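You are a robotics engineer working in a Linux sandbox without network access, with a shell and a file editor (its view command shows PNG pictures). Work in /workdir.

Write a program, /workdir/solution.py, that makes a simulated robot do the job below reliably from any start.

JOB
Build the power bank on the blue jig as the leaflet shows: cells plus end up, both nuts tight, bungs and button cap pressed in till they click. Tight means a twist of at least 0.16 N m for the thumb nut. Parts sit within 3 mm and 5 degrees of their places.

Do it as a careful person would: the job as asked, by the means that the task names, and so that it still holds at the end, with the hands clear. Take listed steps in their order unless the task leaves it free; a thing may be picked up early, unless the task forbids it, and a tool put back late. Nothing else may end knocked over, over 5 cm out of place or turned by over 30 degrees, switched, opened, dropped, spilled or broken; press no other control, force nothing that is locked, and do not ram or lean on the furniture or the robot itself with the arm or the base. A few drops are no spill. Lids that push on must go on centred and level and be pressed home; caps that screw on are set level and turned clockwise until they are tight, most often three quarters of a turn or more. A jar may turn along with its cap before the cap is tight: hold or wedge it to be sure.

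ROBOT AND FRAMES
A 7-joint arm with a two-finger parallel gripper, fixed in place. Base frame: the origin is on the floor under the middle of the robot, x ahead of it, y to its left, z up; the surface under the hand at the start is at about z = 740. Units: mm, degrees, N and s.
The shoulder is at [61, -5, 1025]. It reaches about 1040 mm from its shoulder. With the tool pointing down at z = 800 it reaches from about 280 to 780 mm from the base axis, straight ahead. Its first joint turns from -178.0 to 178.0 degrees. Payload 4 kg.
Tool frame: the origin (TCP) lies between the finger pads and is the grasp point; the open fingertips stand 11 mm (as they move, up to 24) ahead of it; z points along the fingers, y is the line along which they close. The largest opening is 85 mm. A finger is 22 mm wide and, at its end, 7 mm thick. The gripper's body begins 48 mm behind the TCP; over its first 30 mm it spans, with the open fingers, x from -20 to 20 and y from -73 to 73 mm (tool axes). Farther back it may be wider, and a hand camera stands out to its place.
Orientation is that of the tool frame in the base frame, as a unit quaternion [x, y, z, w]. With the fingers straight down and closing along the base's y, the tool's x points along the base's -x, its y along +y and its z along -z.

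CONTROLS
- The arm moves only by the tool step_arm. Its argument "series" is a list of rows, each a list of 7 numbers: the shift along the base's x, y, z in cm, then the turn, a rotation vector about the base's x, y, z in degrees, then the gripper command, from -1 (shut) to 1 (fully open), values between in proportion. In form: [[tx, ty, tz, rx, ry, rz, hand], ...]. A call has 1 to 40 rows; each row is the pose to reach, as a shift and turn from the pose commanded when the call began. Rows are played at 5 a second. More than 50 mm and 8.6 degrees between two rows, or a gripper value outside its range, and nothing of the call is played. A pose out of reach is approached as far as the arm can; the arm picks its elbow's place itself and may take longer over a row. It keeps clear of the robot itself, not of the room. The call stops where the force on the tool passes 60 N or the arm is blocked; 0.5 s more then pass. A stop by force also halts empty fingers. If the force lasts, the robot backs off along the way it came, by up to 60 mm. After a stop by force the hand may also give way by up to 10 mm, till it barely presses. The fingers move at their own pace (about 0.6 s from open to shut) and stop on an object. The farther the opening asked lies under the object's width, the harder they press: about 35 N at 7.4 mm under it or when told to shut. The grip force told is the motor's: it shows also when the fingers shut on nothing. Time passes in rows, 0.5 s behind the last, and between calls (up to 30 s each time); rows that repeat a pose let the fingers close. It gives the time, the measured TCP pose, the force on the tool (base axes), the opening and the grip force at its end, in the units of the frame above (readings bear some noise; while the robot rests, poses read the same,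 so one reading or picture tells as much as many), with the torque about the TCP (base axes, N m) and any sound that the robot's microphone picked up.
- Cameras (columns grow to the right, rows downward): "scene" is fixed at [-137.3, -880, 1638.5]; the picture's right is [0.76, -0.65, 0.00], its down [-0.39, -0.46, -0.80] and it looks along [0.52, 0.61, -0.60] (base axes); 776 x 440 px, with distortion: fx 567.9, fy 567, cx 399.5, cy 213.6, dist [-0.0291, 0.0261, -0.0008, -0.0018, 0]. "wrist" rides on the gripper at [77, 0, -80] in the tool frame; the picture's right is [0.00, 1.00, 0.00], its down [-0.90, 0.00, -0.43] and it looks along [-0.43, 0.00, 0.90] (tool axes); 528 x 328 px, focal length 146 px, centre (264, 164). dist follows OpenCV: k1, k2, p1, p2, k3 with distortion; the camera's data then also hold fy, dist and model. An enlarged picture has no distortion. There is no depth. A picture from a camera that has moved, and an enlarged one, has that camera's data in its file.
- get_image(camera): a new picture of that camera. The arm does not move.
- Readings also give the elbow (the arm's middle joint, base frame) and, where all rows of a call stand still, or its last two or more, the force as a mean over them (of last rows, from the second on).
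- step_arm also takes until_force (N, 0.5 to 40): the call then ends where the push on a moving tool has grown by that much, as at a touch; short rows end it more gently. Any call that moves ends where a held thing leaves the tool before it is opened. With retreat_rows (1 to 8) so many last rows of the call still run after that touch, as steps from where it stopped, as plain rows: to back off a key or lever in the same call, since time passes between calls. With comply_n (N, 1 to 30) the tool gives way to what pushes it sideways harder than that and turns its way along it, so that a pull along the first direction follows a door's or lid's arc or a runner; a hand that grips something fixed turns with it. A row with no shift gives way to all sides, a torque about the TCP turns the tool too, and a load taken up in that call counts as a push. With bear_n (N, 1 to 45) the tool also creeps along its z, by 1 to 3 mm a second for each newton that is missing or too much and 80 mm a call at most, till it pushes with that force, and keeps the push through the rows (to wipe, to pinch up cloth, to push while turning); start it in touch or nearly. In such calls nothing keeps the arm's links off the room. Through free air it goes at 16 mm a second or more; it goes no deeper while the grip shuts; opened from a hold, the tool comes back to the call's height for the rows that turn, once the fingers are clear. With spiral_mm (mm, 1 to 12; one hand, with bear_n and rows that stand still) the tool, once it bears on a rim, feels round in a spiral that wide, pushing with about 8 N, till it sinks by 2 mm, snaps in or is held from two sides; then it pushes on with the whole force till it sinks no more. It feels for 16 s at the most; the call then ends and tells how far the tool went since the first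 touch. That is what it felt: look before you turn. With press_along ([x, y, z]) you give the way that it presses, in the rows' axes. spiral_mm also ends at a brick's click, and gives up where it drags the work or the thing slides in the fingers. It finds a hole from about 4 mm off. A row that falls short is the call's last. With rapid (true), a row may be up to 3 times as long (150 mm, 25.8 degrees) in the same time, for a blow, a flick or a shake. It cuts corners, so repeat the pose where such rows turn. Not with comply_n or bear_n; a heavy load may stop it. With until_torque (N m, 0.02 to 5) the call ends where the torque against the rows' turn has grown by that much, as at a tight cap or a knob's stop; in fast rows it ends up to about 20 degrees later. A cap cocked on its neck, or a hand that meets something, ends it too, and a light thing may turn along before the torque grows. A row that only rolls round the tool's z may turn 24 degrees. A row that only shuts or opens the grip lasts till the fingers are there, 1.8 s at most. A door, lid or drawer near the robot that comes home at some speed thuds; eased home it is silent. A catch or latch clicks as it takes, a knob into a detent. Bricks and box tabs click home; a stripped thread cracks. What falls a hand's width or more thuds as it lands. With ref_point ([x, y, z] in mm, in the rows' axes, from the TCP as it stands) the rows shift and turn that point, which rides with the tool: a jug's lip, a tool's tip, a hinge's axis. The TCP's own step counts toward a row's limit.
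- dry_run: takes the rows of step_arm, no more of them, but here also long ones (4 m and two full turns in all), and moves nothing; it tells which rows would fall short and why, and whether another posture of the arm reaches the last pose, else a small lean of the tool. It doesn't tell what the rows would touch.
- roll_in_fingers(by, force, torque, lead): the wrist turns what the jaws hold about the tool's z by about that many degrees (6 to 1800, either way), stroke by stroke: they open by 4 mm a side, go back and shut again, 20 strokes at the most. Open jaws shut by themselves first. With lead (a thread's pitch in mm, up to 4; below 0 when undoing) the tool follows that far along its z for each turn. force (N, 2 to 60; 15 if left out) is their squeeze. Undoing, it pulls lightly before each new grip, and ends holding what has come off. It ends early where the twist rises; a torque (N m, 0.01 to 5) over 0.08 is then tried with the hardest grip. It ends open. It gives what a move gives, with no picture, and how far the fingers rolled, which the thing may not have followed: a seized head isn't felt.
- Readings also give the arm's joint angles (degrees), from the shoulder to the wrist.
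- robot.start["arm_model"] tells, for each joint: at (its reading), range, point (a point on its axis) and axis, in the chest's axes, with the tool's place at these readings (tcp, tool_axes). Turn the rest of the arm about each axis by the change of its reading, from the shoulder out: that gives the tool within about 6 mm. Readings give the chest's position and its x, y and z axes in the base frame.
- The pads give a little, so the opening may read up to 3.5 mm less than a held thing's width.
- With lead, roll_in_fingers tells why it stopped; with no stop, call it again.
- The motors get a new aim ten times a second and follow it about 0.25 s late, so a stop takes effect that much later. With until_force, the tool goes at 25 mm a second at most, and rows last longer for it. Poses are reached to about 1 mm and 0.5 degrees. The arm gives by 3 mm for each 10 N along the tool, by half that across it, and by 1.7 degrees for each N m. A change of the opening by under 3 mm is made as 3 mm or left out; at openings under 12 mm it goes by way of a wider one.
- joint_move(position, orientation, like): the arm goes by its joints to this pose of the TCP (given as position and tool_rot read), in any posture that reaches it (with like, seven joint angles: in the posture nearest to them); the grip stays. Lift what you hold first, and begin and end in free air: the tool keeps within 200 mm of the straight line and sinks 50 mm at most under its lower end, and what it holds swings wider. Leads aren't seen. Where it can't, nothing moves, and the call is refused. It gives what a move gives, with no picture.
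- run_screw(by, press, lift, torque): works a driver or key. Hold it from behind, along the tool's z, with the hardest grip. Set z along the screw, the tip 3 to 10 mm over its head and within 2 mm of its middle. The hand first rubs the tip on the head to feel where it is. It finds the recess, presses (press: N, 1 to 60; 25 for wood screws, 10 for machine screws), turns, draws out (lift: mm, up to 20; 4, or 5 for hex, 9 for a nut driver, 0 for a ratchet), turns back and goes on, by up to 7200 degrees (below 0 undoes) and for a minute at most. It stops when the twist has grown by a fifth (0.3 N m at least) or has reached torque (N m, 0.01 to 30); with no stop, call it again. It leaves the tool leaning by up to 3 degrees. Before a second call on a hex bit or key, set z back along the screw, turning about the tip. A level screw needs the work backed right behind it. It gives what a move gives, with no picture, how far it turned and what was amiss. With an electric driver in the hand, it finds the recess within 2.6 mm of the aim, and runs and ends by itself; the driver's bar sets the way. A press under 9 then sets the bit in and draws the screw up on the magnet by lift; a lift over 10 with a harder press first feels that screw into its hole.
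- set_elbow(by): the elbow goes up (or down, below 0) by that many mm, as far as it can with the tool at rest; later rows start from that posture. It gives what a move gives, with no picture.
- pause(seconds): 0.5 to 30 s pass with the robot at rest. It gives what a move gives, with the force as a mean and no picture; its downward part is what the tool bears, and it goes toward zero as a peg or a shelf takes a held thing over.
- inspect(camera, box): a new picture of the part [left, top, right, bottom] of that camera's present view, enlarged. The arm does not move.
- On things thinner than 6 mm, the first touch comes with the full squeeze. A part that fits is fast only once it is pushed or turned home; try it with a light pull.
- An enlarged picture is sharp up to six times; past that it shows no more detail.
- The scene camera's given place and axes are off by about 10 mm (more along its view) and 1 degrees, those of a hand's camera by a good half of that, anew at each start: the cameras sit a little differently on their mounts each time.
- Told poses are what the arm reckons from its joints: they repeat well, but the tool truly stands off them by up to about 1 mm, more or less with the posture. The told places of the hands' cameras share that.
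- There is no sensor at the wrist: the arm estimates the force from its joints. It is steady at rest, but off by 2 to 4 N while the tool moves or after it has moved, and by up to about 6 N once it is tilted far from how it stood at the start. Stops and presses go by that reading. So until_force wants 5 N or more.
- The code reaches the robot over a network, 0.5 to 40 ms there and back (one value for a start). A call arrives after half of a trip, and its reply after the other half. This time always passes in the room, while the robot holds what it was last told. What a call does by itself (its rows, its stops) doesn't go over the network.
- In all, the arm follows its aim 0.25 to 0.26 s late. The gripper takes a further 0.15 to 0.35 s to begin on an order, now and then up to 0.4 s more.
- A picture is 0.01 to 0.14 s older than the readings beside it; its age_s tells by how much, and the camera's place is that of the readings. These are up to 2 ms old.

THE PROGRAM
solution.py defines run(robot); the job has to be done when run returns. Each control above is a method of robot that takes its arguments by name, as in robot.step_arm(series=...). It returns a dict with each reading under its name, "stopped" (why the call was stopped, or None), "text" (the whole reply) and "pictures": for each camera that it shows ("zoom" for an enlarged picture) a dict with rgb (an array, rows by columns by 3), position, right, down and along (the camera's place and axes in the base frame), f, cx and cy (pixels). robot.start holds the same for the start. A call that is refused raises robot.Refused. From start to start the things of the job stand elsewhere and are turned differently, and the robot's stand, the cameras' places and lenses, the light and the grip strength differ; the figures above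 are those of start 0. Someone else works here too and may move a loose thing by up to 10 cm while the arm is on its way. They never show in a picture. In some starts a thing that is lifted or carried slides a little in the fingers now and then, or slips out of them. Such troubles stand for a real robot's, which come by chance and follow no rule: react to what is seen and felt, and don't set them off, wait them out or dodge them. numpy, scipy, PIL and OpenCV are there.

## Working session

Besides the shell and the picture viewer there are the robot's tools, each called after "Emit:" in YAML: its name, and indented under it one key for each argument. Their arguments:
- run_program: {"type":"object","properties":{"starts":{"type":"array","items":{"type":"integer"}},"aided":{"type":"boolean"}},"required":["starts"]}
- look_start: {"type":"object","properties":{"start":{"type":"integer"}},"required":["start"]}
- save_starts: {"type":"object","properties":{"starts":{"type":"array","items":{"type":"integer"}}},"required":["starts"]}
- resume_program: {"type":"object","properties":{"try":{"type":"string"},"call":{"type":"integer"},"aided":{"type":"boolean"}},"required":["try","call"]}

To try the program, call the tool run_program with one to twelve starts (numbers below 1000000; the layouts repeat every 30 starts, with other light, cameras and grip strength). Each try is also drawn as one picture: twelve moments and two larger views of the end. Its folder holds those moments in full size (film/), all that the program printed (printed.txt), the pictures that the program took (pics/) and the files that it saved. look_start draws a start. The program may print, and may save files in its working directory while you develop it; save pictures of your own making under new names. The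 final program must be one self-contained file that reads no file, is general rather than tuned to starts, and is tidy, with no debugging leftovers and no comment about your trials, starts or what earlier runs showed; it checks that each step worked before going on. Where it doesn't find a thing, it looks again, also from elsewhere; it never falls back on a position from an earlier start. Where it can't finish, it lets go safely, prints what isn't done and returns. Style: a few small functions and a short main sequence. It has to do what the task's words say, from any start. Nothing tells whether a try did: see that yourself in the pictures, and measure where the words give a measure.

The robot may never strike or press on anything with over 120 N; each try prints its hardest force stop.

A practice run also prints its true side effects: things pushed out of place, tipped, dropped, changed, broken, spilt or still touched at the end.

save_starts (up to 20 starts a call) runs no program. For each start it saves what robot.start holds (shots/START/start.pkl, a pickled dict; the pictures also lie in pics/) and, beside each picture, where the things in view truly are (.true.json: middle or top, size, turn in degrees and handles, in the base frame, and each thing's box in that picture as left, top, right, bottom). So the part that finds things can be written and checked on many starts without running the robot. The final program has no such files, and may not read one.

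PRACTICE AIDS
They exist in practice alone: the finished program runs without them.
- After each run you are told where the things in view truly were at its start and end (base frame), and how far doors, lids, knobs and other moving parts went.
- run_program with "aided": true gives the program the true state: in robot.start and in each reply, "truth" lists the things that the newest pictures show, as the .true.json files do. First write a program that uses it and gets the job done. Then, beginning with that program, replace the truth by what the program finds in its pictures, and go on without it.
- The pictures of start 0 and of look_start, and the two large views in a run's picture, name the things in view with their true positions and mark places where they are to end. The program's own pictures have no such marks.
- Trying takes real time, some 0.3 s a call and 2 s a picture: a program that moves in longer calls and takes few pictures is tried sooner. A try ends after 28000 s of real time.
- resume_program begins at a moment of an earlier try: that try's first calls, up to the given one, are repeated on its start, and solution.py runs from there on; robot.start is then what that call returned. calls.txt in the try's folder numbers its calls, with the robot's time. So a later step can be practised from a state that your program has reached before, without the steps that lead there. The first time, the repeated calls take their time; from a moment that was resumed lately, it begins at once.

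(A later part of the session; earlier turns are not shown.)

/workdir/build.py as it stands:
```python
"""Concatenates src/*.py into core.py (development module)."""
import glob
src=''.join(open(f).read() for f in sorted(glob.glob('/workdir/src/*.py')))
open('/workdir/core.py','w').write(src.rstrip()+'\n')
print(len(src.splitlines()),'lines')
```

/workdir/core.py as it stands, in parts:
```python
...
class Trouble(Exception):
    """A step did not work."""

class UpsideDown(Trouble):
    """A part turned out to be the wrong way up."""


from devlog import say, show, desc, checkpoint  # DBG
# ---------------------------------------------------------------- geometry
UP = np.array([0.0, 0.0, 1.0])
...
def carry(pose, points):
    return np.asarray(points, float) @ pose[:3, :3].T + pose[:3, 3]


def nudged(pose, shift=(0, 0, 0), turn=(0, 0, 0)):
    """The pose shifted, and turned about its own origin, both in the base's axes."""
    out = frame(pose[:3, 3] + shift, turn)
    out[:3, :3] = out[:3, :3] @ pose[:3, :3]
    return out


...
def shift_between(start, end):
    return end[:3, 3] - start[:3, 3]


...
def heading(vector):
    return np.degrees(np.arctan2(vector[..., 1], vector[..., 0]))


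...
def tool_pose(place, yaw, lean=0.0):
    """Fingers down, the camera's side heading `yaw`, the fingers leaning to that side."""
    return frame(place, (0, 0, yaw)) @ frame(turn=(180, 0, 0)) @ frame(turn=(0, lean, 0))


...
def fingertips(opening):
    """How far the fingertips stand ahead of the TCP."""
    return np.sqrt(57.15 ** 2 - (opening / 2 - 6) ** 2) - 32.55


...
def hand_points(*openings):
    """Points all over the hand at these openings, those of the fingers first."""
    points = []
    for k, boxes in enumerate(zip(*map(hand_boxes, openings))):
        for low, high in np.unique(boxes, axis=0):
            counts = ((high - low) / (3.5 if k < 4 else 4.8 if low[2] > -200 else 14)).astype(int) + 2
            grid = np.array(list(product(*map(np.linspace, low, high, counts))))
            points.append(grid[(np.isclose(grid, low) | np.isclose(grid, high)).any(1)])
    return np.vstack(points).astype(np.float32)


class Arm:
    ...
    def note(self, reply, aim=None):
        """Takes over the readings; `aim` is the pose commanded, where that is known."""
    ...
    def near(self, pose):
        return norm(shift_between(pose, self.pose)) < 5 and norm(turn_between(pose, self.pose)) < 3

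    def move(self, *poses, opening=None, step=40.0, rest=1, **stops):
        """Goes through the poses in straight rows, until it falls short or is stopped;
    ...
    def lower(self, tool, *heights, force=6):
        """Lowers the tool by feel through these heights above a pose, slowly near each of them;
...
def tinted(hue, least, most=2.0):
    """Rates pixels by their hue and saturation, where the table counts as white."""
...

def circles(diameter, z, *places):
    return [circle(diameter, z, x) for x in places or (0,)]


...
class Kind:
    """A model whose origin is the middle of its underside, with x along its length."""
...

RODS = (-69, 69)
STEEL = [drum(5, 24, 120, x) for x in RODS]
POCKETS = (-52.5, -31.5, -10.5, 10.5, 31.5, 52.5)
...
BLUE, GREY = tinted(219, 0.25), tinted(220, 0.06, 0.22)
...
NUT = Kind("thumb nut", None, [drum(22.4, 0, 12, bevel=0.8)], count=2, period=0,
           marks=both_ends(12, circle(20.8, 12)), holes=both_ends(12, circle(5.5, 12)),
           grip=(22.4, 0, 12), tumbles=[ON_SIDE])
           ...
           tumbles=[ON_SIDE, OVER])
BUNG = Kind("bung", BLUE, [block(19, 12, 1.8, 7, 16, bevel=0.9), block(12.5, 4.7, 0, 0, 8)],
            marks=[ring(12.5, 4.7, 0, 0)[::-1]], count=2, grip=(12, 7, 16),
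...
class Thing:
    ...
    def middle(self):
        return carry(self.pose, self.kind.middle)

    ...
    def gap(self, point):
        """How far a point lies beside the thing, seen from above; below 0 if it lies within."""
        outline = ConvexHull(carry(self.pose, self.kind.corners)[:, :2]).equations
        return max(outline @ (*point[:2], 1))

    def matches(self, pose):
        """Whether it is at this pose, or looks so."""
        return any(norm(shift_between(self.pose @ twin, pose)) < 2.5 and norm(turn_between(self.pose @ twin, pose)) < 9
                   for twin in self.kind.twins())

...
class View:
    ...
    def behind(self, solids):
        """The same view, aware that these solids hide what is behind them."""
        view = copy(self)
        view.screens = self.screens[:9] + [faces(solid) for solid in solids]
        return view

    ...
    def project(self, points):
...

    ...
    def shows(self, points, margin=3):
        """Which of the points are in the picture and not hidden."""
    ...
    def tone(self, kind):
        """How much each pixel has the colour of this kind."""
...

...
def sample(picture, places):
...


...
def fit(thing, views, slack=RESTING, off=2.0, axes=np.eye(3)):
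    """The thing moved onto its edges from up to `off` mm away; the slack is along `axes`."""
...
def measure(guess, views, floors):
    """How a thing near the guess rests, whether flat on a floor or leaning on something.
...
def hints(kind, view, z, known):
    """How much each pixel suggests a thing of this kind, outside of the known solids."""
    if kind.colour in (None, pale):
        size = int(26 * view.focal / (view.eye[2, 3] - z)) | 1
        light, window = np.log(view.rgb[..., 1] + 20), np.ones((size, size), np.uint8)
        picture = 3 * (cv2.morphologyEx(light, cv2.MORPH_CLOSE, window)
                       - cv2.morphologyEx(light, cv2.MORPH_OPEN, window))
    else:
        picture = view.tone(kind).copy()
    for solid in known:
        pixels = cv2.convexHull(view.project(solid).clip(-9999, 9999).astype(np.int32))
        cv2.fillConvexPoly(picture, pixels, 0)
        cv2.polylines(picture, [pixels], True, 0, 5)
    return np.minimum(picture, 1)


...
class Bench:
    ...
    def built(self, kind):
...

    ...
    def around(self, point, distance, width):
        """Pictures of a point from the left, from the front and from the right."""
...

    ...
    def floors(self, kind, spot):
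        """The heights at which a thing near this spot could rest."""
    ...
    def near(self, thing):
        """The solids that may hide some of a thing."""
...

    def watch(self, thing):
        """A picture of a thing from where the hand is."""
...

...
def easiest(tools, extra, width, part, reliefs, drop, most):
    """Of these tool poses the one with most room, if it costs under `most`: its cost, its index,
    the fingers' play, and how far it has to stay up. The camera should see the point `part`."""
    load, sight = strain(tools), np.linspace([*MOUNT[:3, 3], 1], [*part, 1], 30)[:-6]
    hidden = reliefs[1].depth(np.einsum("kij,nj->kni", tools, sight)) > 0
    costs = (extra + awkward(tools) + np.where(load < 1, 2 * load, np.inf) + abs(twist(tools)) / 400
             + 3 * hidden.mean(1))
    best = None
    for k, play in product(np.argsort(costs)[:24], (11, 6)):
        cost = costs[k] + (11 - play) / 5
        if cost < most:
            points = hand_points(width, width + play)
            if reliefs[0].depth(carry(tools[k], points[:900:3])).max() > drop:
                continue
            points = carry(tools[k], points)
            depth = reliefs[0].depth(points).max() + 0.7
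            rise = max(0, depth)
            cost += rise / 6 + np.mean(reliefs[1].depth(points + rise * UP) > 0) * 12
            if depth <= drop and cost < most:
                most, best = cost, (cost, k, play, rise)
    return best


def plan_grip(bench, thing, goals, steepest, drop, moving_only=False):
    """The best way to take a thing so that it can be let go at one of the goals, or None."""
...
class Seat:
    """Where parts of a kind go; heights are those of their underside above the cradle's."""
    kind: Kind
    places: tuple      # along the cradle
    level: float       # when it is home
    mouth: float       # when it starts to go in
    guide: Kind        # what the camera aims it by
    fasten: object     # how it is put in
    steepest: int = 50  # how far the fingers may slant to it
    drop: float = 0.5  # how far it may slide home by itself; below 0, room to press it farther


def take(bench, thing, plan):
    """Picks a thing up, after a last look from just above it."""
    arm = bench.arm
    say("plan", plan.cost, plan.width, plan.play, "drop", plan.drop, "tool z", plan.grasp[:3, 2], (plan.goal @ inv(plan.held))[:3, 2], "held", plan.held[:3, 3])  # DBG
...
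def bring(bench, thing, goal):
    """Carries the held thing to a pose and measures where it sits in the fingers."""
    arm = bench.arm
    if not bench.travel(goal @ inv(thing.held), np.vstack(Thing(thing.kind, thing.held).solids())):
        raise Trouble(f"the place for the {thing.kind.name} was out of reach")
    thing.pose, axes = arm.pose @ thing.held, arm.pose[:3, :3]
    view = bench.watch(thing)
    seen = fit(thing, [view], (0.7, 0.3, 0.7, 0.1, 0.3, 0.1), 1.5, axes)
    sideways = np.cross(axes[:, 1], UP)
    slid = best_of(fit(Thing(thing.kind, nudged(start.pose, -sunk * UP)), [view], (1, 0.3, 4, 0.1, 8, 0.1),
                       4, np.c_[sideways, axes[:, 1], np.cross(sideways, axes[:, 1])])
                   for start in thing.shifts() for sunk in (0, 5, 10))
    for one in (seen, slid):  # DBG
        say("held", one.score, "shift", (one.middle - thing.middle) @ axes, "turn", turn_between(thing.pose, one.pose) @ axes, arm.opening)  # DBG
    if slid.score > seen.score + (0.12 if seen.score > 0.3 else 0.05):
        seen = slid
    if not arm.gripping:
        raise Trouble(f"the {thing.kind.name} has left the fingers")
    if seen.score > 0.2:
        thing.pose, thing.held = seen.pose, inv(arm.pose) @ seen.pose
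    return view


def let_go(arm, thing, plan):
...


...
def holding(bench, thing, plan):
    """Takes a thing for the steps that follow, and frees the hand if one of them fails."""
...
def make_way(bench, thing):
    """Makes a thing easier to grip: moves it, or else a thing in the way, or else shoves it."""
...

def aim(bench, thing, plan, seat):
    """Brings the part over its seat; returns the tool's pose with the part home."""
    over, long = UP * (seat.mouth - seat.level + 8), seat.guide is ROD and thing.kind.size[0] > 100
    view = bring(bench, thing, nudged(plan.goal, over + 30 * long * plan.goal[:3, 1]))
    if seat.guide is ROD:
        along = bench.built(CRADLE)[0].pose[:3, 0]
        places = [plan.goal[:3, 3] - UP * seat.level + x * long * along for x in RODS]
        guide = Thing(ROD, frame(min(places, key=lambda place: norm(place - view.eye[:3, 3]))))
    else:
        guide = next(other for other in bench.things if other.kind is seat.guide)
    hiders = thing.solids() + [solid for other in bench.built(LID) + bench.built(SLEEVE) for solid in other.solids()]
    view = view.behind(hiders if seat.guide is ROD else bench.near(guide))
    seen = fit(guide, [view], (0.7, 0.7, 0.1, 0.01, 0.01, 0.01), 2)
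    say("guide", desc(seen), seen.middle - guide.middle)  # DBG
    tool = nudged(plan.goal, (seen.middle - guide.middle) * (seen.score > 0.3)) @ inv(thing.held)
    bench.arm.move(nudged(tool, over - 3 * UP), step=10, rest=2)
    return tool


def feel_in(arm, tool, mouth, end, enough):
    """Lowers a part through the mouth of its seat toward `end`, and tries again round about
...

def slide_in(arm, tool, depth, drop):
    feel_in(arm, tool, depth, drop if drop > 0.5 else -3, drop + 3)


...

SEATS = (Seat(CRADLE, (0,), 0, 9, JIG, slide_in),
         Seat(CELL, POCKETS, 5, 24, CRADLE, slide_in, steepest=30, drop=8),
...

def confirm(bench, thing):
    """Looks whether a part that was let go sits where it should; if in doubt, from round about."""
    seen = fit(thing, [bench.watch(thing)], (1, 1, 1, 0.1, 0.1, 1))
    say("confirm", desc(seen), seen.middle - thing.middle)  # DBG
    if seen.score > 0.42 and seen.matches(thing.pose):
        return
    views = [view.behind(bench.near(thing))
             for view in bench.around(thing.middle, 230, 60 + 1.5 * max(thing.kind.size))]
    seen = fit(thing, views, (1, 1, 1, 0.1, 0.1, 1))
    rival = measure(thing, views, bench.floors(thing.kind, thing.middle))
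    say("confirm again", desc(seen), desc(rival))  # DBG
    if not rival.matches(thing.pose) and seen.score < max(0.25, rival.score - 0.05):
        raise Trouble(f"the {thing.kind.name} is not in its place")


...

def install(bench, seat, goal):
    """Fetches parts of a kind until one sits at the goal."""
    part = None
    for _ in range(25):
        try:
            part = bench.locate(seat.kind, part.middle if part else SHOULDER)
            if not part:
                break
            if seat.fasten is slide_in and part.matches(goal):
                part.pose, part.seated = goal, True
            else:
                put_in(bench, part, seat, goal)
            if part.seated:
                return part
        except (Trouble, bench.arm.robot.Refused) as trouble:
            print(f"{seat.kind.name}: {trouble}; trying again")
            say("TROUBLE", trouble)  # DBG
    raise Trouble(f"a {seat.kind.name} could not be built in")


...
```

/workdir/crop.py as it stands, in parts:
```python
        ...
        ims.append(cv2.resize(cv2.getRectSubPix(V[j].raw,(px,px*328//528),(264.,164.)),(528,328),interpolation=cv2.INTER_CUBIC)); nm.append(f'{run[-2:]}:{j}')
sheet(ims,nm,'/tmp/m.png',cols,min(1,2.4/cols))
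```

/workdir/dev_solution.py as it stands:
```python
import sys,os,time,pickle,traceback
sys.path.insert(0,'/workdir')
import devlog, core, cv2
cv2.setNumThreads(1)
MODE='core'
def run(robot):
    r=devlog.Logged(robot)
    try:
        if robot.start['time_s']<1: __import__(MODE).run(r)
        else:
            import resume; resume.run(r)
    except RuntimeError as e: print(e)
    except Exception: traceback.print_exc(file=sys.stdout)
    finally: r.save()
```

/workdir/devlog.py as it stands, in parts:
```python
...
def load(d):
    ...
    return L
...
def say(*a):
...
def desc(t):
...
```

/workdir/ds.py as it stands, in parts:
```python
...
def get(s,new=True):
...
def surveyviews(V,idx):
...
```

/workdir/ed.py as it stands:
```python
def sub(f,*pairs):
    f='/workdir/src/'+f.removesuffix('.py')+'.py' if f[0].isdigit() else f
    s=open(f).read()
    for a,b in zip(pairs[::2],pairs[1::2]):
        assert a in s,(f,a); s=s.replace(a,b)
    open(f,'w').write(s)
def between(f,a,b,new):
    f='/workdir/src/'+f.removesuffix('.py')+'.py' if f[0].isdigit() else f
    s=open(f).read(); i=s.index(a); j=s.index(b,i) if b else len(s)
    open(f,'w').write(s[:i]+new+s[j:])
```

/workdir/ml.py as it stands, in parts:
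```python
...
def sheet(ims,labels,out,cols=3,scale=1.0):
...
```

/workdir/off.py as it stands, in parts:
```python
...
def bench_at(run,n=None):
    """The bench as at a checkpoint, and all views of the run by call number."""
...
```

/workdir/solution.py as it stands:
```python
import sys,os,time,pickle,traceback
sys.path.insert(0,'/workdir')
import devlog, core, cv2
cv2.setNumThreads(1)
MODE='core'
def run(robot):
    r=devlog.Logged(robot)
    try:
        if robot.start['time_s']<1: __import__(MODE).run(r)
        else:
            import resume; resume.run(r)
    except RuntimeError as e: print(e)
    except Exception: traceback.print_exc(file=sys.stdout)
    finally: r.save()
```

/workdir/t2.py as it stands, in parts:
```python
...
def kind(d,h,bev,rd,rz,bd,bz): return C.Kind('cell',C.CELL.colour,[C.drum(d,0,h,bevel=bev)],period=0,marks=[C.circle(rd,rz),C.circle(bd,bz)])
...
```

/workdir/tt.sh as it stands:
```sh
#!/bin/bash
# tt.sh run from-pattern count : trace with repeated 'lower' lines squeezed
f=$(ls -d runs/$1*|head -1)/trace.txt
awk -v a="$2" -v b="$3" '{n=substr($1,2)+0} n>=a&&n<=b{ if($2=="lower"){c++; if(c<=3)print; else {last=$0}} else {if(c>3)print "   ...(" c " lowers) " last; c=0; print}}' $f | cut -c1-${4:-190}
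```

```bash
cd /workdir && cat > /tmp/d.py <<'EOF'
import sys; sys.path.insert(0,'/workdir')
from ds import *
from devlog import load
L=load('runs/026_start72'); b,V=bench_at('026_start72',99)
for n in (157,158,159,160,161,162,170,171,172,180,181,184,193,194,195,204):
    nm,kw,r=L[n]
    if 'position' not in r: continue
    b.arm.note(r); T=b.arm.pose
    tips=C.carry(b.built(C.CRADLE)[0].pose,[(-69,0,120),(69,0,120)])
    print(n,nm,T[:3,3].round(),(r['stopped'] or '')[:60],r['wrist_force'],C.carry(C.inv(T),tips).round().tolist(),r['elbow'])
EOF
python /tmp/d.py; for s in 61 65 67 66; do n=$(grep "has moved" runs/026_start$s/trace.txt | head -1| sed 's/\[\([0-9]*\)\].*/\1/'); echo == $s; ./tt.sh 026_start$s $((n-12)) $((n+22)) 160 | grep -v "vote\|lower\|held\|grip"; done
```

```text
157 step_arm [397. -44. 913.]  [-0.6, 1.4, -0.2] [[-117.0, -99.0, -84.0], [-202.0, -36.0, -172.0]] [312.0, 100.0, 1346.2]
158 step_arm [402. -81. 802.]  [-1.8, 1.6, 1.8] [[-35.0, 5.0, -196.0], [-87.0, 111.0, -266.0]] [428.0, 90.0, 1208.9]
159 step_arm [397. -80. 935.]  [-1.4, 2.0, -0.5] [[-148.0, -11.0, -133.0], [-201.0, 95.0, -203.0]] [374.9, 76.9, 1293.1]
160 joint_move [397. -79. 942.]  [-1.2, 1.0, 0.8] [[-155.0, -13.0, -129.0], [-208.0, 94.0, -199.0]] [377.1, 40.7, 1298.9]
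161 step_arm [397. -81. 805.] stopped in row 5: the arm was blocked (hand on something out [-0.9, 1.5, 1.7] [[-35.0, 3.0, -198.0], [-87.0, 110.0, -268.0]] [434.1, 48.8, 1211.1]
162 step_arm [397. -80. 835.]  [-1.0, 1.6, 0.3] [[-61.0, -1.0, -183.0], [-113.0, 106.0, -254.0]] [423.0, 49.8, 1232.9]
170 step_arm [396. -70. 914.]  [-1.2, 2.1, 0.7] [[-131.0, -40.0, -130.0], [-193.0, 55.0, -208.0]] [364.2, 88.1, 1302.0]
171 step_arm [396. -82. 805.] stopped in row 5: the arm was blocked (hand on something out [-2.0, 1.1, 0.3] [[-36.0, 3.0, -199.0], [-88.0, 109.0, -269.0]] [427.8, 86.1, 1210.1]
172 step_arm [396. -81. 835.]  [-1.8, 1.7, -0.6] [[-62.0, -1.0, -184.0], [-114.0, 105.0, -255.0]] [416.0, 86.0, 1231.0]
180 step_arm [396. -67. 912.]  [-1.0, 1.2, 0.1] [[-131.0, -36.0, -128.0], [-185.0, 61.0, -211.0]] [349.0, 141.9, 1295.9]
181 step_arm [400. -78. 801.]  [-0.7, 1.5, -0.1] [[-34.0, -4.0, -196.0], [-77.0, 104.0, -271.0]] [414.9, 140.3, 1202.0]
184 step_arm [400. -79. 800.]  [-1.6, 2.9, 0.1] [[-33.0, -3.0, -197.0], [-77.0, 104.0, -272.0]] [427.0, 79.9, 1214.8]
193 step_arm [396. -68. 911.]  [-1.1, 1.3, -0.6] [[-130.0, -36.0, -129.0], [-185.0, 60.0, -212.0]] [352.1, 131.1, 1298.1]
194 step_arm [397. -79. 803.] stopped in row 5: the arm was blocked (hand on something out [-1.2, 1.9, 0.8] [[-34.0, -5.0, -198.0], [-77.0, 103.0, -273.0]] [417.0, 130.1, 1205.0]
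195 step_arm [396. -79. 833.]  [-2.2, 1.6, -0.2] [[-60.0, -5.0, -184.0], [-103.0, 102.0, -259.0]] [406.0, 129.1, 1226.9]
204 step_arm [396. -78. 793.]  [-2.2, 2.3, 0.3] [[-26.0, -9.0, -203.0], [-67.0, 98.0, -280.0]] [402.9, 195.0, 1170.9]
== 61
[490] measure bung(279.1,-404.9,746.0 y-60.9 t90.4 s0.76) bung(279.1,-404.9,746.0 y-60.9 t91.0 s0.76)
[493] hover bung(279.5,-404.8,746.0 y-60.9 t90.4 s0.08) [0.38, 0.11, 0.0]
[494] TROUBLE the bung has moved
[501] measure bung(283.6,-411.9,746.6 y78.0 t180.0 s0.09) bung(283.7,-412.4,746.5 y76.8 t177.3 s0.09)
[507] around False bung(331.7,-365.5,745.6 y136.1 t90.0 s0.72)
[513] measure bung(331.9,-365.4,745.7 y136.0 t90.2 s0.75) bung(331.9,-365.4,745.7 y136.0 t90.4 s0.75)
[515] astray [-62.1, 56.6, -50.2, 102.3, 71.6, 77.4, 23.6] [-31.79, 43.68, -0.0, 103.8, 41.58, 47.77, 45.18] [0.53, -0.08, -0.09]
== 65
[528] press [0.67, 0.12, -4.03] : [0.2, 0.0, -4.0]
[531] confirm cap(547.2,4.6,862.1 y90.2 t0.0 s0.74) [0.55, 0.51, -0.26]
[531] checkpoint 531
[531] ===== bung -32
[537] measure bung(432.1,-65.7,745.8 y-128.2 t90.0 s0.80) bung(432.1,-65.7,745.8 y-128.2 t90.0 s0.80)
[539] hover bung(431.9,-65.7,745.8 y-128.2 t90.0 s0.07) [-0.25, -0.0, 0.0]
[540] TROUBLE the bung has moved
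[546] measure bung(423.6,-73.1,747.6 y161.6 t180.0 s0.07) bung(424.4,-74.0,751.4 y137.0 t144.0 s0.07)
[553] around False bung(469.4,7.5,745.3 y-118.1 t90.0 s0.74)
[559] measure bung(469.6,7.7,745.8 y-118.4 t89.9 s0.80) bung(469.6,7.7,745.8 y-118.4 t89.8 s0.80)
[561] astray [-37.9, 54.6, -64.5, 112.4, 61.3, 56.9, 94.2] [1.57, 34.09, 0.0, 113.78, -0.15, 32.18, 150.17] [-0.17, -0.09, -0.31]
== 67
[472] confirm nut(546.8,174.2,867.5 y89.8 t0.0 s0.70) [0.12, 0.9, 0.69]
[472] checkpoint 472
[472] ===== button cap 0
[479] measure cap(452.1,-243.1,755.8 y3.8 t0.3 s0.70) cap(452.1,-243.1,755.8 y5.9 t0.5 s0.69)
[481] hover cap(452.1,-243.5,755.8 y3.8 t0.3 s0.08) [0.05, -0.44, -0.0]
[482] TROUBLE the button cap has moved
[488] measure cap(458.7,-250.2,763.9 y0.6 t0.0 s0.08) cap(460.8,-248.6,763.7 y4.4 t12.4 s0.08)
[494] around False cap(542.2,-198.6,755.2 y-71.7 t90.0 s0.55)
[500] measure cap(542.1,-198.6,755.2 y-71.3 t89.8 s0.57) cap(542.1,-198.6,755.2 y-71.3 t89.6 s0.57)
[503] hover cap(541.7,-198.0,755.1 y-71.6 t89.8 s0.57) [-0.43, 0.57, -0.04]
== 66
[432] around False nut(627.6,17.4,746.4 y-1.8 t0.1 s0.59)
[438] measure nut(627.6,17.3,746.5 y-155.6 t0.2 s0.65) nut(627.6,17.3,746.5 y-155.0 t0.7 s0.65)
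[440] hover nut(628.2,17.4,746.5 y-155.6 t0.2 s0.11) [0.56, 0.09, -0.0]
[441] TROUBLE the thumb nut has moved
[447] measure nut(635.7,15.6,751.2 y-121.1 t90.0 s0.10) nut(635.8,15.6,751.3 y-121.0 t91.7 s0.11)
[453] around False nut(686.1,-11.0,746.5 y2.7 t0.1 s0.61)
[459] measure nut(686.5,-10.8,746.4 y-29.3 t0.3 s0.64) nut(686.4,-10.7,746.2 y-28.9 t2.1 s0.64)
[461] hover nut(686.4,-10.9,746.4 y-29.3 t0.3 s0.67) [-0.04, -0.07, 0.0]
```

```bash
cd /workdir && cp -r src old/src_026 && cat > /tmp/e3.py <<'EOF'
import sys; sys.path.insert(0,'/workdir')
from ed import *
sub('00_head','''

class UpsideDown(Trouble):
    """A part turned out to be the wrong way up."""
''','')
sub('60_plan','''            points = carry(tools[k], points)
            depth = reliefs[0].depth(points).max() + 0.7
''','''            body, points = points[:, 2] < -135, carry(tools[k], points)
            depth = max(reliefs[0].depth(points).max(), reliefs[1].depth(points[body]).max()) + 0.7
''')
sub('20_arm','4.8 if low[2] > -200 else 14)','4.8 if low[2] > -200 else 11)')
sub('70_work','for sunk in (0, 5, 10))','for sunk in range(0, 21, 5))')
between('70_work','def aim(','    over, long =','''def aim(bench, thing, plan, seat):
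    """Brings the part over its seat; returns the tool's pose with the part home."""
''')
between('70_work','def slide_in(','SEATS = (','''def slide_in(arm, part, plan, seat, tool):
    feel_in(arm, tool, seat.depth, plan.drop if plan.drop > 0.5 else -3, seat.drop + 3)


def screw_on(arm, part, plan, seat, tool):
    """Slips a nut over the rod's tip and turns it until it is down and stays tight."""
    height, rolled = feel_in(arm, tool, seat.depth, 0, seat.depth - 3.5), []
    if height < 2:
        part.held, plan.goal = part.held @ NUT.flip, plan.goal @ NUT.flip
        raise Trouble("it found no thread, so it is upside down")
    width, axis = NUT.grip[0], (arm.pose @ part.held)[:2, 3]
    grip = tool_pose((*axis, plan.goal[2, 3] + fingertips(width) + 2.5), heading(tool[:3, 0]))
    for _ in range(8):
        arm.move(opening=width + 9, rest=3)
        height = max(0, min(height, 5 - PITCH * sum(rolled) / 360))
        arm.move(nudged(grip, UP * height), step=3, until_force=8)
        reply = arm.note(arm.robot.roll_in_fingers(by=1800, force=15, torque=0.25, lead=PITCH))
        say("roll", shift_between(tool, arm.pose), shift_between(grip, arm.pose), reply["text"].split("1.0]]")[-1].replace("\\n", " | "))  # DBG
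        arm.asked, rolled = arm.opening, rolled + [reply["fingers rolled"]]
        if "torque asked" in (reply["stopped"] or "") and rolled[-1] < 30 and sum(rolled) > 1000:
            return
    raise Trouble("the nut did not get tight")


def press_in(arm, part, plan, seat, tool):
    """Sets a stem into its hole and presses until it clicks: in the grip, else with the fingertips."""
    arm.sounds.clear()
    for _ in range(3):
        arm.move(nudged(arm.aim, 2 * UP), nudged(tool, UP * (seat.depth + 4)), step=3)
        arm.lower(tool, seat.depth, -1)
        arm.move(rest=10, bear_n=35, spiral_mm=3, press_along=[0, 0, -1])
        say("press", shift_between(tool, arm.pose), arm.reply["text"].split("first touch")[-1][:20], arm.reply.get("heard"), arm.reply["stopped"])  # DBG
        if "snap" in str(arm.sounds):
            return
        if arm.gripping and shift_between(tool, arm.pose)[2] < seat.depth - 4:
            break
    else:
        raise Trouble("the part did not go in")
    tool = arm.pose
    arm.move(opening=arm.opening + 10, rest=3)
    arm.move(nudged(tool, 20 * UP), step=8)
    arm.move(opening=0, rest=3)
    arm.lower(tool, 7, 3, -2)
    arm.move(rest=15, bear_n=45)
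    say("fingertips", shift_between(tool, arm.pose), arm.reply.get("heard"), arm.reply["wrist_force"], arm.reply["stopped"])  # DBG
    arm.move(nudged(tool, 15 * UP), step=8)
    if "snap" not in str(arm.sounds):
        print(f"No click was heard from the {part.kind.name}.")


''')
sub('70_work','UP * (seat.mouth - seat.level + 8)','UP * (seat.depth + 8)','''below 0, room to press it farther
''','''below 0, room to press it farther

    @property
    def depth(self):
        return self.mouth - self.level
''')
sub('25_kinds','RODS = (-69, 69)\n','RODS, PITCH = (-69, 69), 0.8\n')
between('70_work','def confirm(','def install(','''def in_place(bench, thing, least):
    """Whether a part sits at its pose; if in doubt, it is looked at from round about."""
    seen = fit(thing, [bench.watch(thing)], (1, 1, 1, 0.1, 0.1, 1))
    say("confirm", desc(seen), seen.middle - thing.middle)  # DBG
    if seen.score > least + 0.17 and seen.matches(thing.pose):
        return True
    views = [view.behind(bench.near(thing))
             for view in bench.around(thing.middle, 230, 60 + 1.5 * max(thing.kind.size))]
    seen = fit(thing, views, (1, 1, 1, 0.1, 0.1, 1))
    rival = measure(thing, views, bench.floors(thing.kind, thing.middle))
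    say("confirm again", desc(seen), desc(rival))  # DBG
    return seen.score > max(least, 0 if rival.matches(thing.pose) else rival.score - 0.05)


def put_in(bench, part, seat, goal):
    """Builds a part in at the goal if it can be gripped for that; else makes way for it."""
    plan = plan_grip(bench, part, [goal], seat.steepest, seat.drop)
    if not plan:
        return make_way(bench, part)
    try:
        with holding(bench, part, plan):
            seat.fasten(bench.arm, part, plan, seat, aim(bench, part, plan, seat))
            let_go(bench.arm, part, plan)
    except Trouble:
        if part.score or part.gap(goal[:3, 3]) > 0 or seat.fasten is not slide_in:
            raise
    part.pose = goal
    part.seated = in_place(bench, part, 0.25 if part.score else 0.42)
    if not part.seated:
        raise Trouble("it is not in its place")


''')
EOF
python /tmp/e3.py && python build.py && cat > /tmp/d.py <<'EOF'
import glob,re,collections
for f in sorted(glob.glob('/workdir/runs/026*/trace.txt')):
    for l in open(f):
        if 'confirm again' in l or 'fingertips' in l: print(f[14:25],l.strip()[:200])
EOF
python /tmp/d.py; python st.py 026
```

```text
1596 lines
026_start60 [231] confirm again cell(547.1,58.7,789.0 y90.1 t0.0 s0.61) cell(546.9,58.7,788.9 y86.9 t0.4 s0.62)
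026_start65 [82] confirm again cradle(546.6,4.1,763.9 y90.2 t0.0 s0.68) cradle(546.7,4.1,763.9 y90.2 t0.1 s0.69)
026_start70 [326] confirm again board(547.3,154.2,839.6 y89.9 t0.0 s0.69) board(547.3,154.2,839.5 y89.9 t0.3 s0.68)
026_start72 [455] confirm again board(547.0,105.1,840.6 y90.3 t0.0 s0.64) board(547.0,105.1,840.7 y90.3 t0.2 s0.65)
confirm bar 12 [0.63 0.66 0.69 0.69] 0.72 [0.73 0.74 0.75]
confirm board 14 [0.39 0.42 0.43 0.44] 0.5 [0.59 0.64 0.69]
confirm bung 22 [0.67 0.68 0.7  0.7 ] 0.73 [0.77 0.8  0.84]
confirm cap 11 [0.71 0.72 0.72 0.73] 0.73 [0.75 0.76 0.77]
confirm cell 73 [0.41 0.43 0.48 0.48] 0.63 [0.72 0.73 0.74]
confirm cradle 13 [0.4  0.51 0.53 0.53] 0.55 [0.61 0.62 0.68]
confirm lid 12 [0.43 0.49 0.5  0.5 ] 0.52 [0.57 0.58 0.61]
confirm nut 22 [0.58 0.59 0.63 0.63] 0.65 [0.71 0.71 0.71]
confirm pillar 24 [0.43 0.43 0.43 0.44] 0.48 [0.55 0.56 0.7 ]
confirm sleeve 12 [0.57 0.59 0.6  0.6 ] 0.62 [0.64 0.64 0.67]
confirm spacer 24 [0.47 0.5  0.53 0.56] 0.64 [0.71 0.74 0.79]
end bar 12 [-0.56 -0.16 -0.07 -0.01] 0.22 [0.34 0.52 1.8 ]
end board 14 [-1.34 -1.34 -0.72 -0.68] -0.49 [0.11 0.55 0.68]
end bung 22 [5.6  5.64 5.7  5.87] 6.31 [6.95 7.38 7.6 ]
end cap 11 [0.17 0.21 0.23 0.23] 0.33 [0.51 0.53 0.83]
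end cell 73 [-0.87 -0.61 -0.59 -0.53] -0.05 [0.65 1.   1.62]
end cradle 13 [-0.18 -0.16  0.18  0.24] 0.35 [0.44 0.77 0.81]
end lid 12 [-0.02  0.    0.09  0.24] 0.36 [0.47 0.71 0.76]
end nut 22 [4.44 4.52 4.57 4.62] 5.0 [5.36 5.54 5.56]
end pillar 24 [-0.16  0.27  0.28  0.28] 0.56 [0.96 0.97 1.01]
end sleeve 12 [-1.12 -1.   -0.98 -0.91] -0.52 [-0.39 -0.27  0.51]
end spacer 24 [-0.19  0.08  0.11  0.16] 0.68 [1.5  1.62 2.27]
guide bar 12 [0.45 0.46 0.48 0.51] 0.52 [0.57 0.61 0.63]
guide board 12 [0.38 0.39 0.44 0.44] 0.52 [0.55 0.56 0.57]
guide bung 22 [0.35 0.36 0.38 0.38] 0.42 [0.48 0.49 0.51]
guide cap 11 [0.59 0.69 0.69 0.7 ] 0.72 [0.75 0.75 0.78]
guide cell 73 [0.17 0.32 0.37 0.37] 0.48 [0.56 0.57 0.61]
guide cradle 12 [0.5  0.58 0.64 0.64] 0.65 [0.67 0.67 0.71]
guide lid 12 [0.63 0.68 0.7  0.72] 0.74 [0.77 0.8  0.8 ]
guide nut 26 [0.18 0.19 0.19 0.29] 0.56 [0.61 0.62 0.63]
guide pillar 24 [0.21 0.29 0.35 0.38] 0.42 [0.47 0.53 0.54]
guide sleeve 12 [0.29 0.29 0.29 0.29] 0.39 [0.57 0.59 0.7 ]
guide spacer 24 [0.43 0.45 0.45 0.47] 0.51 [0.62 0.65 0.74]
hover bar 12 [0.73 0.75 0.76 0.77] 0.78 [0.81 0.82 0.82]
hover board 13 [0.64 0.66 0.67 0.68] 0.7 [0.76 0.77 0.82]
hover bung 60 [0.07 0.08 0.65 0.7 ] 0.8 [0.85 0.86 0.86]
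hover cap 17 [0.08 0.57 0.61 0.62] 0.64 [0.69 0.69 0.71]
hover cell 76 [0.45 0.51 0.51 0.51] 0.63 [0.73 0.74 0.74]
hover cradle 14 [0.58 0.58 0.58 0.6 ] 0.68 [0.72 0.74 0.77]
hover lid 13 [0.54 0.57 0.59 0.62] 0.63 [0.7  0.72 0.72]
hover nut 38 [0.09 0.11 0.11 0.57] 0.66 [0.69 0.7  0.7 ]
hover pillar 26 [0.57 0.66 0.68 0.69] 0.76 [0.79 0.8  0.82]
hover sleeve 12 [0.55 0.55 0.57 0.57] 0.59 [0.6  0.61 0.64]
hover spacer 31 [0.25 0.35 0.39 0.42] 0.57 [0.69 0.69 0.72]
```

```bash
cd /workdir && cat > /tmp/d.py <<'EOF'
import sys; sys.path.insert(0,'/workdir')
from ds import *
def hs(v,pts,white):
    p=v.project(pts)[None].astype(np.float32); c=C.sample(v.rgb,p)[0]/white; r,g,b=c.T
    h=np.degrees(np.arctan2(.866*(g-b),r-(g+b)/2))%360; s=np.hypot(.866*(g-b),r-(g+b)/2)/(c.max(1)+.1)
    return f'h{np.median(h):.0f} s{np.median(s):.2f} v{np.median(c.max(1)):.2f}'
ims=[]
for s in S:
    b,V,idx=get(s,False); w=b.camera.white; o=f'{s}: jig '
    v=[v for v in surveyviews(V,idx) if v.shows(b.jig.middle[None],30)[0]][0]
    o+=hs(v,C.carry(b.jig.pose,[(x,y,12) for x in(-30,0,30) for y in (-30,0,30)]),w)
    for k,t in enumerate(b.things):
        if t.kind is C.BUNG:
            for n in idx[k][:2]: o+=' | '+hs(V[n],C.carry(t.pose,[(x,y,11.5) for x in(-4,0,4) for y in (-1,1)]),w)
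    print(o)
EOF
python /tmp/d.py
```

```text
3: jig h218 s0.48 v0.81 | h219 s0.57 v0.54 | h219 s0.59 v1.02 | h218 s0.60 v0.90 | h220 s0.59 v1.17
6: jig h219 s0.49 v0.85 | h220 s0.61 v0.77 | h221 s0.60 v0.85 | h220 s0.59 v1.09 | h220 s0.60 v1.26
7: jig h219 s0.47 v0.74 | h219 s0.60 v0.95 | h220 s0.58 v0.94 | h218 s0.59 v0.81 | h219 s0.58 v0.95
8: jig h219 s0.47 v0.88 | h219 s0.55 v0.57 | h219 s0.60 v0.92 | h220 s0.60 v0.78 | h220 s0.59 v1.11
9: jig h218 s0.48 v0.83 | h220 s0.60 v0.97 | h219 s0.57 v1.29 | h219 s0.57 v0.93 | h220 s0.57 v1.06
11: jig h219 s0.48 v0.92 | h220 s0.59 v0.80 | h220 s0.58 v1.12 | h219 s0.60 v0.88 | h220 s0.59 v1.14
13: jig h219 s0.47 v0.85 | h218 s0.54 v0.55 | h219 s0.59 v0.94 | h219 s0.60 v0.93 | h219 s0.59 v0.95
14: jig h218 s0.48 v0.82 | h220 s0.59 v1.08 | h220 s0.58 v1.25 | h218 s0.60 v0.75 | h220 s0.59 v1.19
16: jig h218 s0.48 v0.91 | h218 s0.56 v0.75 | h219 s0.58 v1.08 | h217 s0.60 v0.98 | h218 s0.58 v1.15
18: jig h218 s0.47 v0.75 | h218 s0.39 v0.45 | h218 s0.40 v0.45 | h219 s0.39 v0.45 | h218 s0.41 v0.52
```

```bash
cd /workdir && rm -f /tmp/m.png && cat >> /tmp/d.py <<'EOF'
def deep(rgb): return (C.BLUE(rgb)+np.clip(6*C.tinted(219,.53)(rgb)-2.5,0,1))/2
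for s in (18,3,8,13):
    b,V,idx=get(s,False)
    for v in surveyviews(V,idx):
        for t in b.things:
            if t.kind is C.BUNG and v.shows(t.middle[None],40)[0] and len(ims)<8*(1+(18,3,8,13).index(s))-2:
                c=tuple(map(float,v.project(t.middle))); T=np.dstack([deep(v.rgb/b.camera.white)*255]*3).astype(np.uint8)
                ims+=[cv2.resize(cv2.getRectSubPix(a,(60,60),c),(150,150)) for a in (v.raw,T)]
    v=[v for v in surveyviews(V,idx) if v.shows(b.jig.middle[None],30)[0]][0]; c=tuple(map(float,v.project(b.jig.middle))); T=np.dstack([deep(v.rgb/b.camera.white)*255]*3).astype(np.uint8)
    ims+=[cv2.getRectSubPix(a,(150,150),c) for a in (v.raw,T)]
sheet(ims,['']*len(ims),'/tmp/m.png',8,1)
EOF
python /tmp/d.py >/dev/null
```

```text
(no output)
```

View /tmp/m.png

```text
read_image /tmp/m.png failed: ret.returncode=1, ret.stderr=b'convert: the picture is 4224x1312 pixels; each side may be at most 4096\n'
```

```bash
cd /workdir && cat ml.py; sed -i "s|sheet(ims,\[''\]\*len(ims),'/tmp/m.png',8,1)|ims+=[ims[0]*0]*(-len(ims)%8); cv2.imwrite('/tmp/m.png',np.vstack([np.hstack(ims[k:k+8]) for k in range(0,len(ims),8)])[...,::-1])|" /tmp/d.py; rm /tmp/m.png; python /tmp/d.py >/dev/null
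```

```text
import sys,cv2,numpy as np
from devlog import load
def sheet(ims,labels,out,cols=3,scale=1.0):
    w,h=int(528*scale),int(328*scale); rows=(len(ims)+cols-1)//cols
    M=np.zeros((rows*h,cols*w,3),np.uint8)
    for k,(im,l) in enumerate(zip(ims,labels)):
        im=cv2.resize(np.ascontiguousarray(im),(w,h),interpolation=cv2.INTER_AREA if scale<1 else cv2.INTER_CUBIC); cv2.putText(im,str(l),(3,14),0,.5,(255,0,255),1)
        M[k//cols*h:(k//cols+1)*h,k%cols*w:(k%cols+1)*w]=im
    cv2.imwrite(out,M[...,::-1])
if __name__=='__main__':
    L=load(sys.argv[1]); idx=[int(i) for i in sys.argv[4:]]
    sheet([list(L[i][2]['pictures'].values())[0]['rgb'] for i in idx],idx,'/tmp/m.png',int(sys.argv[2]),float(sys.argv[3]))
```

View /tmp/m.png

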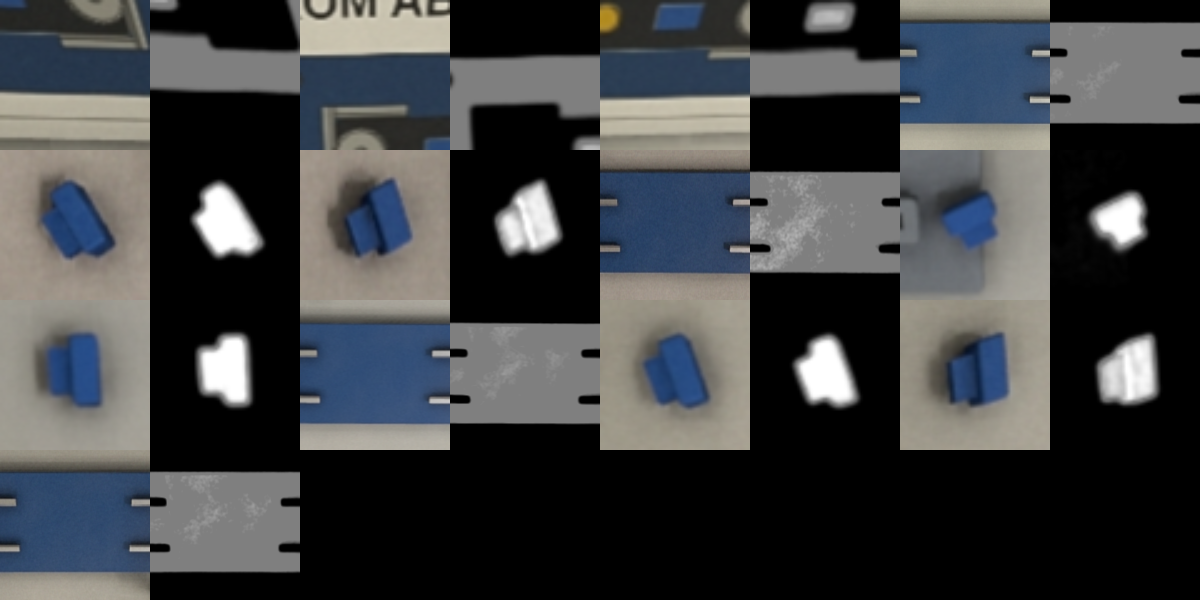

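```bash
cd /workdir && cat > /tmp/e3.py <<'EOF'
import sys; sys.path.insert(0,'/workdir')
from ed import *
sub('25_kinds','''def circles(''','''def deep_blue(rgb):
    """Full for a bung's blue, half for the jig's."""
    return (BLUE(rgb) + np.clip(6 * tinted(219, 0.53)(rgb) - 2.6, 0, 1)) / 2


def circles(''','BUNG = Kind("bung", BLUE,','BUNG = Kind("bung", deep_blue,')
sub('40_find','picture = view.tone(kind).copy()','picture = view.tone(kind) ** 2')
EOF
python /tmp/e3.py && python build.py && time python t_disc.py 3 8 9 13 14 18; cat > stress.py <<'EOF'
"""Practice only: lets carried parts fall at random, to exercise the recovery."""
import numpy as np, core as C
from devlog import say
P=dict(cradle=.3,cell=.1,pillar=.25,spacer=.35,board=.8,sleeve=.4,lid=.5,bung=.4); P['contact bar']=.4; P['thumb nut']=.3; P['button cap']=.5
class Dropper:
    def __init__(s,robot):
        s.r=robot; s.start=robot.start; s.Refused=robot.Refused; s.left=None; s.jig=None; s.arm=None
    def __getattr__(s,n): return getattr(s.r,n)
    def step_arm(s,series,**kw):
        if s.left is None or kw or len(series)<5: 
            s.left=None if kw else s.left
            return s.r.step_arm(series=series,**kw)
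        k=s.left
        if k>=20:   # fall near the jig
            d=np.linalg.norm(s.arm.aim[:2,3]+10*np.array(series)[:,:2]-s.jig[:2],axis=1); near=np.flatnonzero(d<k*3)
            if not len(near): return s.r.step_arm(series=series)
            k=int(max(0,near[0]-1)); series=series+series[-1:]*3
        elif k>len(series)-3: s.left-=len(series); s.left=max(s.left,0); return s.r.step_arm(series=series)
        s.left=None; rows=[list(r) for r in series[:k+3]]; g=rows[0][6]
        for r in rows[k:]: r[6]=min(1,g+0.55)
        s.r.step_arm(series=rows); r=dict(s.r.step_arm(series=[[0]*6+[g]]*3)); say('INJECT',r['position'],r['opening'])
        r['stopped']='injected: the held thing left the tool'; return r
def run(robot):
    d=Dropper(robot); rng=np.random.default_rng(int(robot.start['pictures']['scene']['rgb'].sum())); done=set()
    take,let_go=C.take,C.let_go
    def take2(bench,thing,plan):
        take(bench,thing,plan); key=thing.kind.name,len(bench.built(thing.kind)); d.arm=bench.arm; d.jig=bench.jig.middle
        final=np.linalg.norm(plan.goal[:2,3]-d.jig[:2])<80
        if key not in done and final and rng.random()<P.get(thing.kind.name,.25): d.left=int(rng.integers(0,14) if rng.random()<.6 else rng.integers(25,50))
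        if final: done.add(key)
    def let_go2(*a): d.left=None; let_go(*a)
    C.take,C.let_go=take2,let_go2
    C.run(d)
EOF
sed -i "s/MODE='core'/MODE='stress'/" dev_solution.py; cp dev_solution.py solution.py
```

```text
1601 lines
3: leaf 52/27 tray 55/20 rack 59/18 slee 64/26 bar 71/26 boar 62/26 crad 70/34 lid 58/22 cell 57/0 pill 74/25 bung 61/22 cap 60/0 nut 57/43 spac 61/28 59s
8: leaf 41/24 tray 51/15 rack 54/18 slee 62/32 bar 66/0 boar 56/21 crad 62/28 lid 60/17 cell 52/0 pill 56/20 bung 59/24 cap 49/0 nut 57/40 spac 60/28 57s
9: leaf 56/24 tray 50/14 rack 44/15 slee 55/22 bar 61/23 boar 58/26 crad 61/24 lid 52/23 cell 49/22 pill 62/19 bung 57/22 cap 53/0 nut 52/35 spac 51/24 59s
13: leaf 59/23 tray 49/19 rack 52/15 slee 68/34 bar 79/31 boar 67/25 crad 77/29 lid 54/16 cell 59/0 pill 76/19 bung 62/12 cap 51/0 nut 38/35 spac 62/34 60s
14: leaf 57/27 tray 45/14 rack 59/19 slee 54/20 bar 65/22 boar 59/25 crad 62/23 lid 53/22 cell 53/0 pill 63/37 bung 58/22 cap 55/0 nut 61/35 spac 57/21 59s
18: leaf 43/19 tray 54/25 rack 59/21 slee 71/34 bar 57/20 boar 64/30 crad 75/27 lid 69/21 cell 55/0 pill 70/25 bung 69/21 cap 56/0 nut 60/45 spac 70/30 58s
real	2m56.615s
user	5m41.613s
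sys	0m7.274s
```

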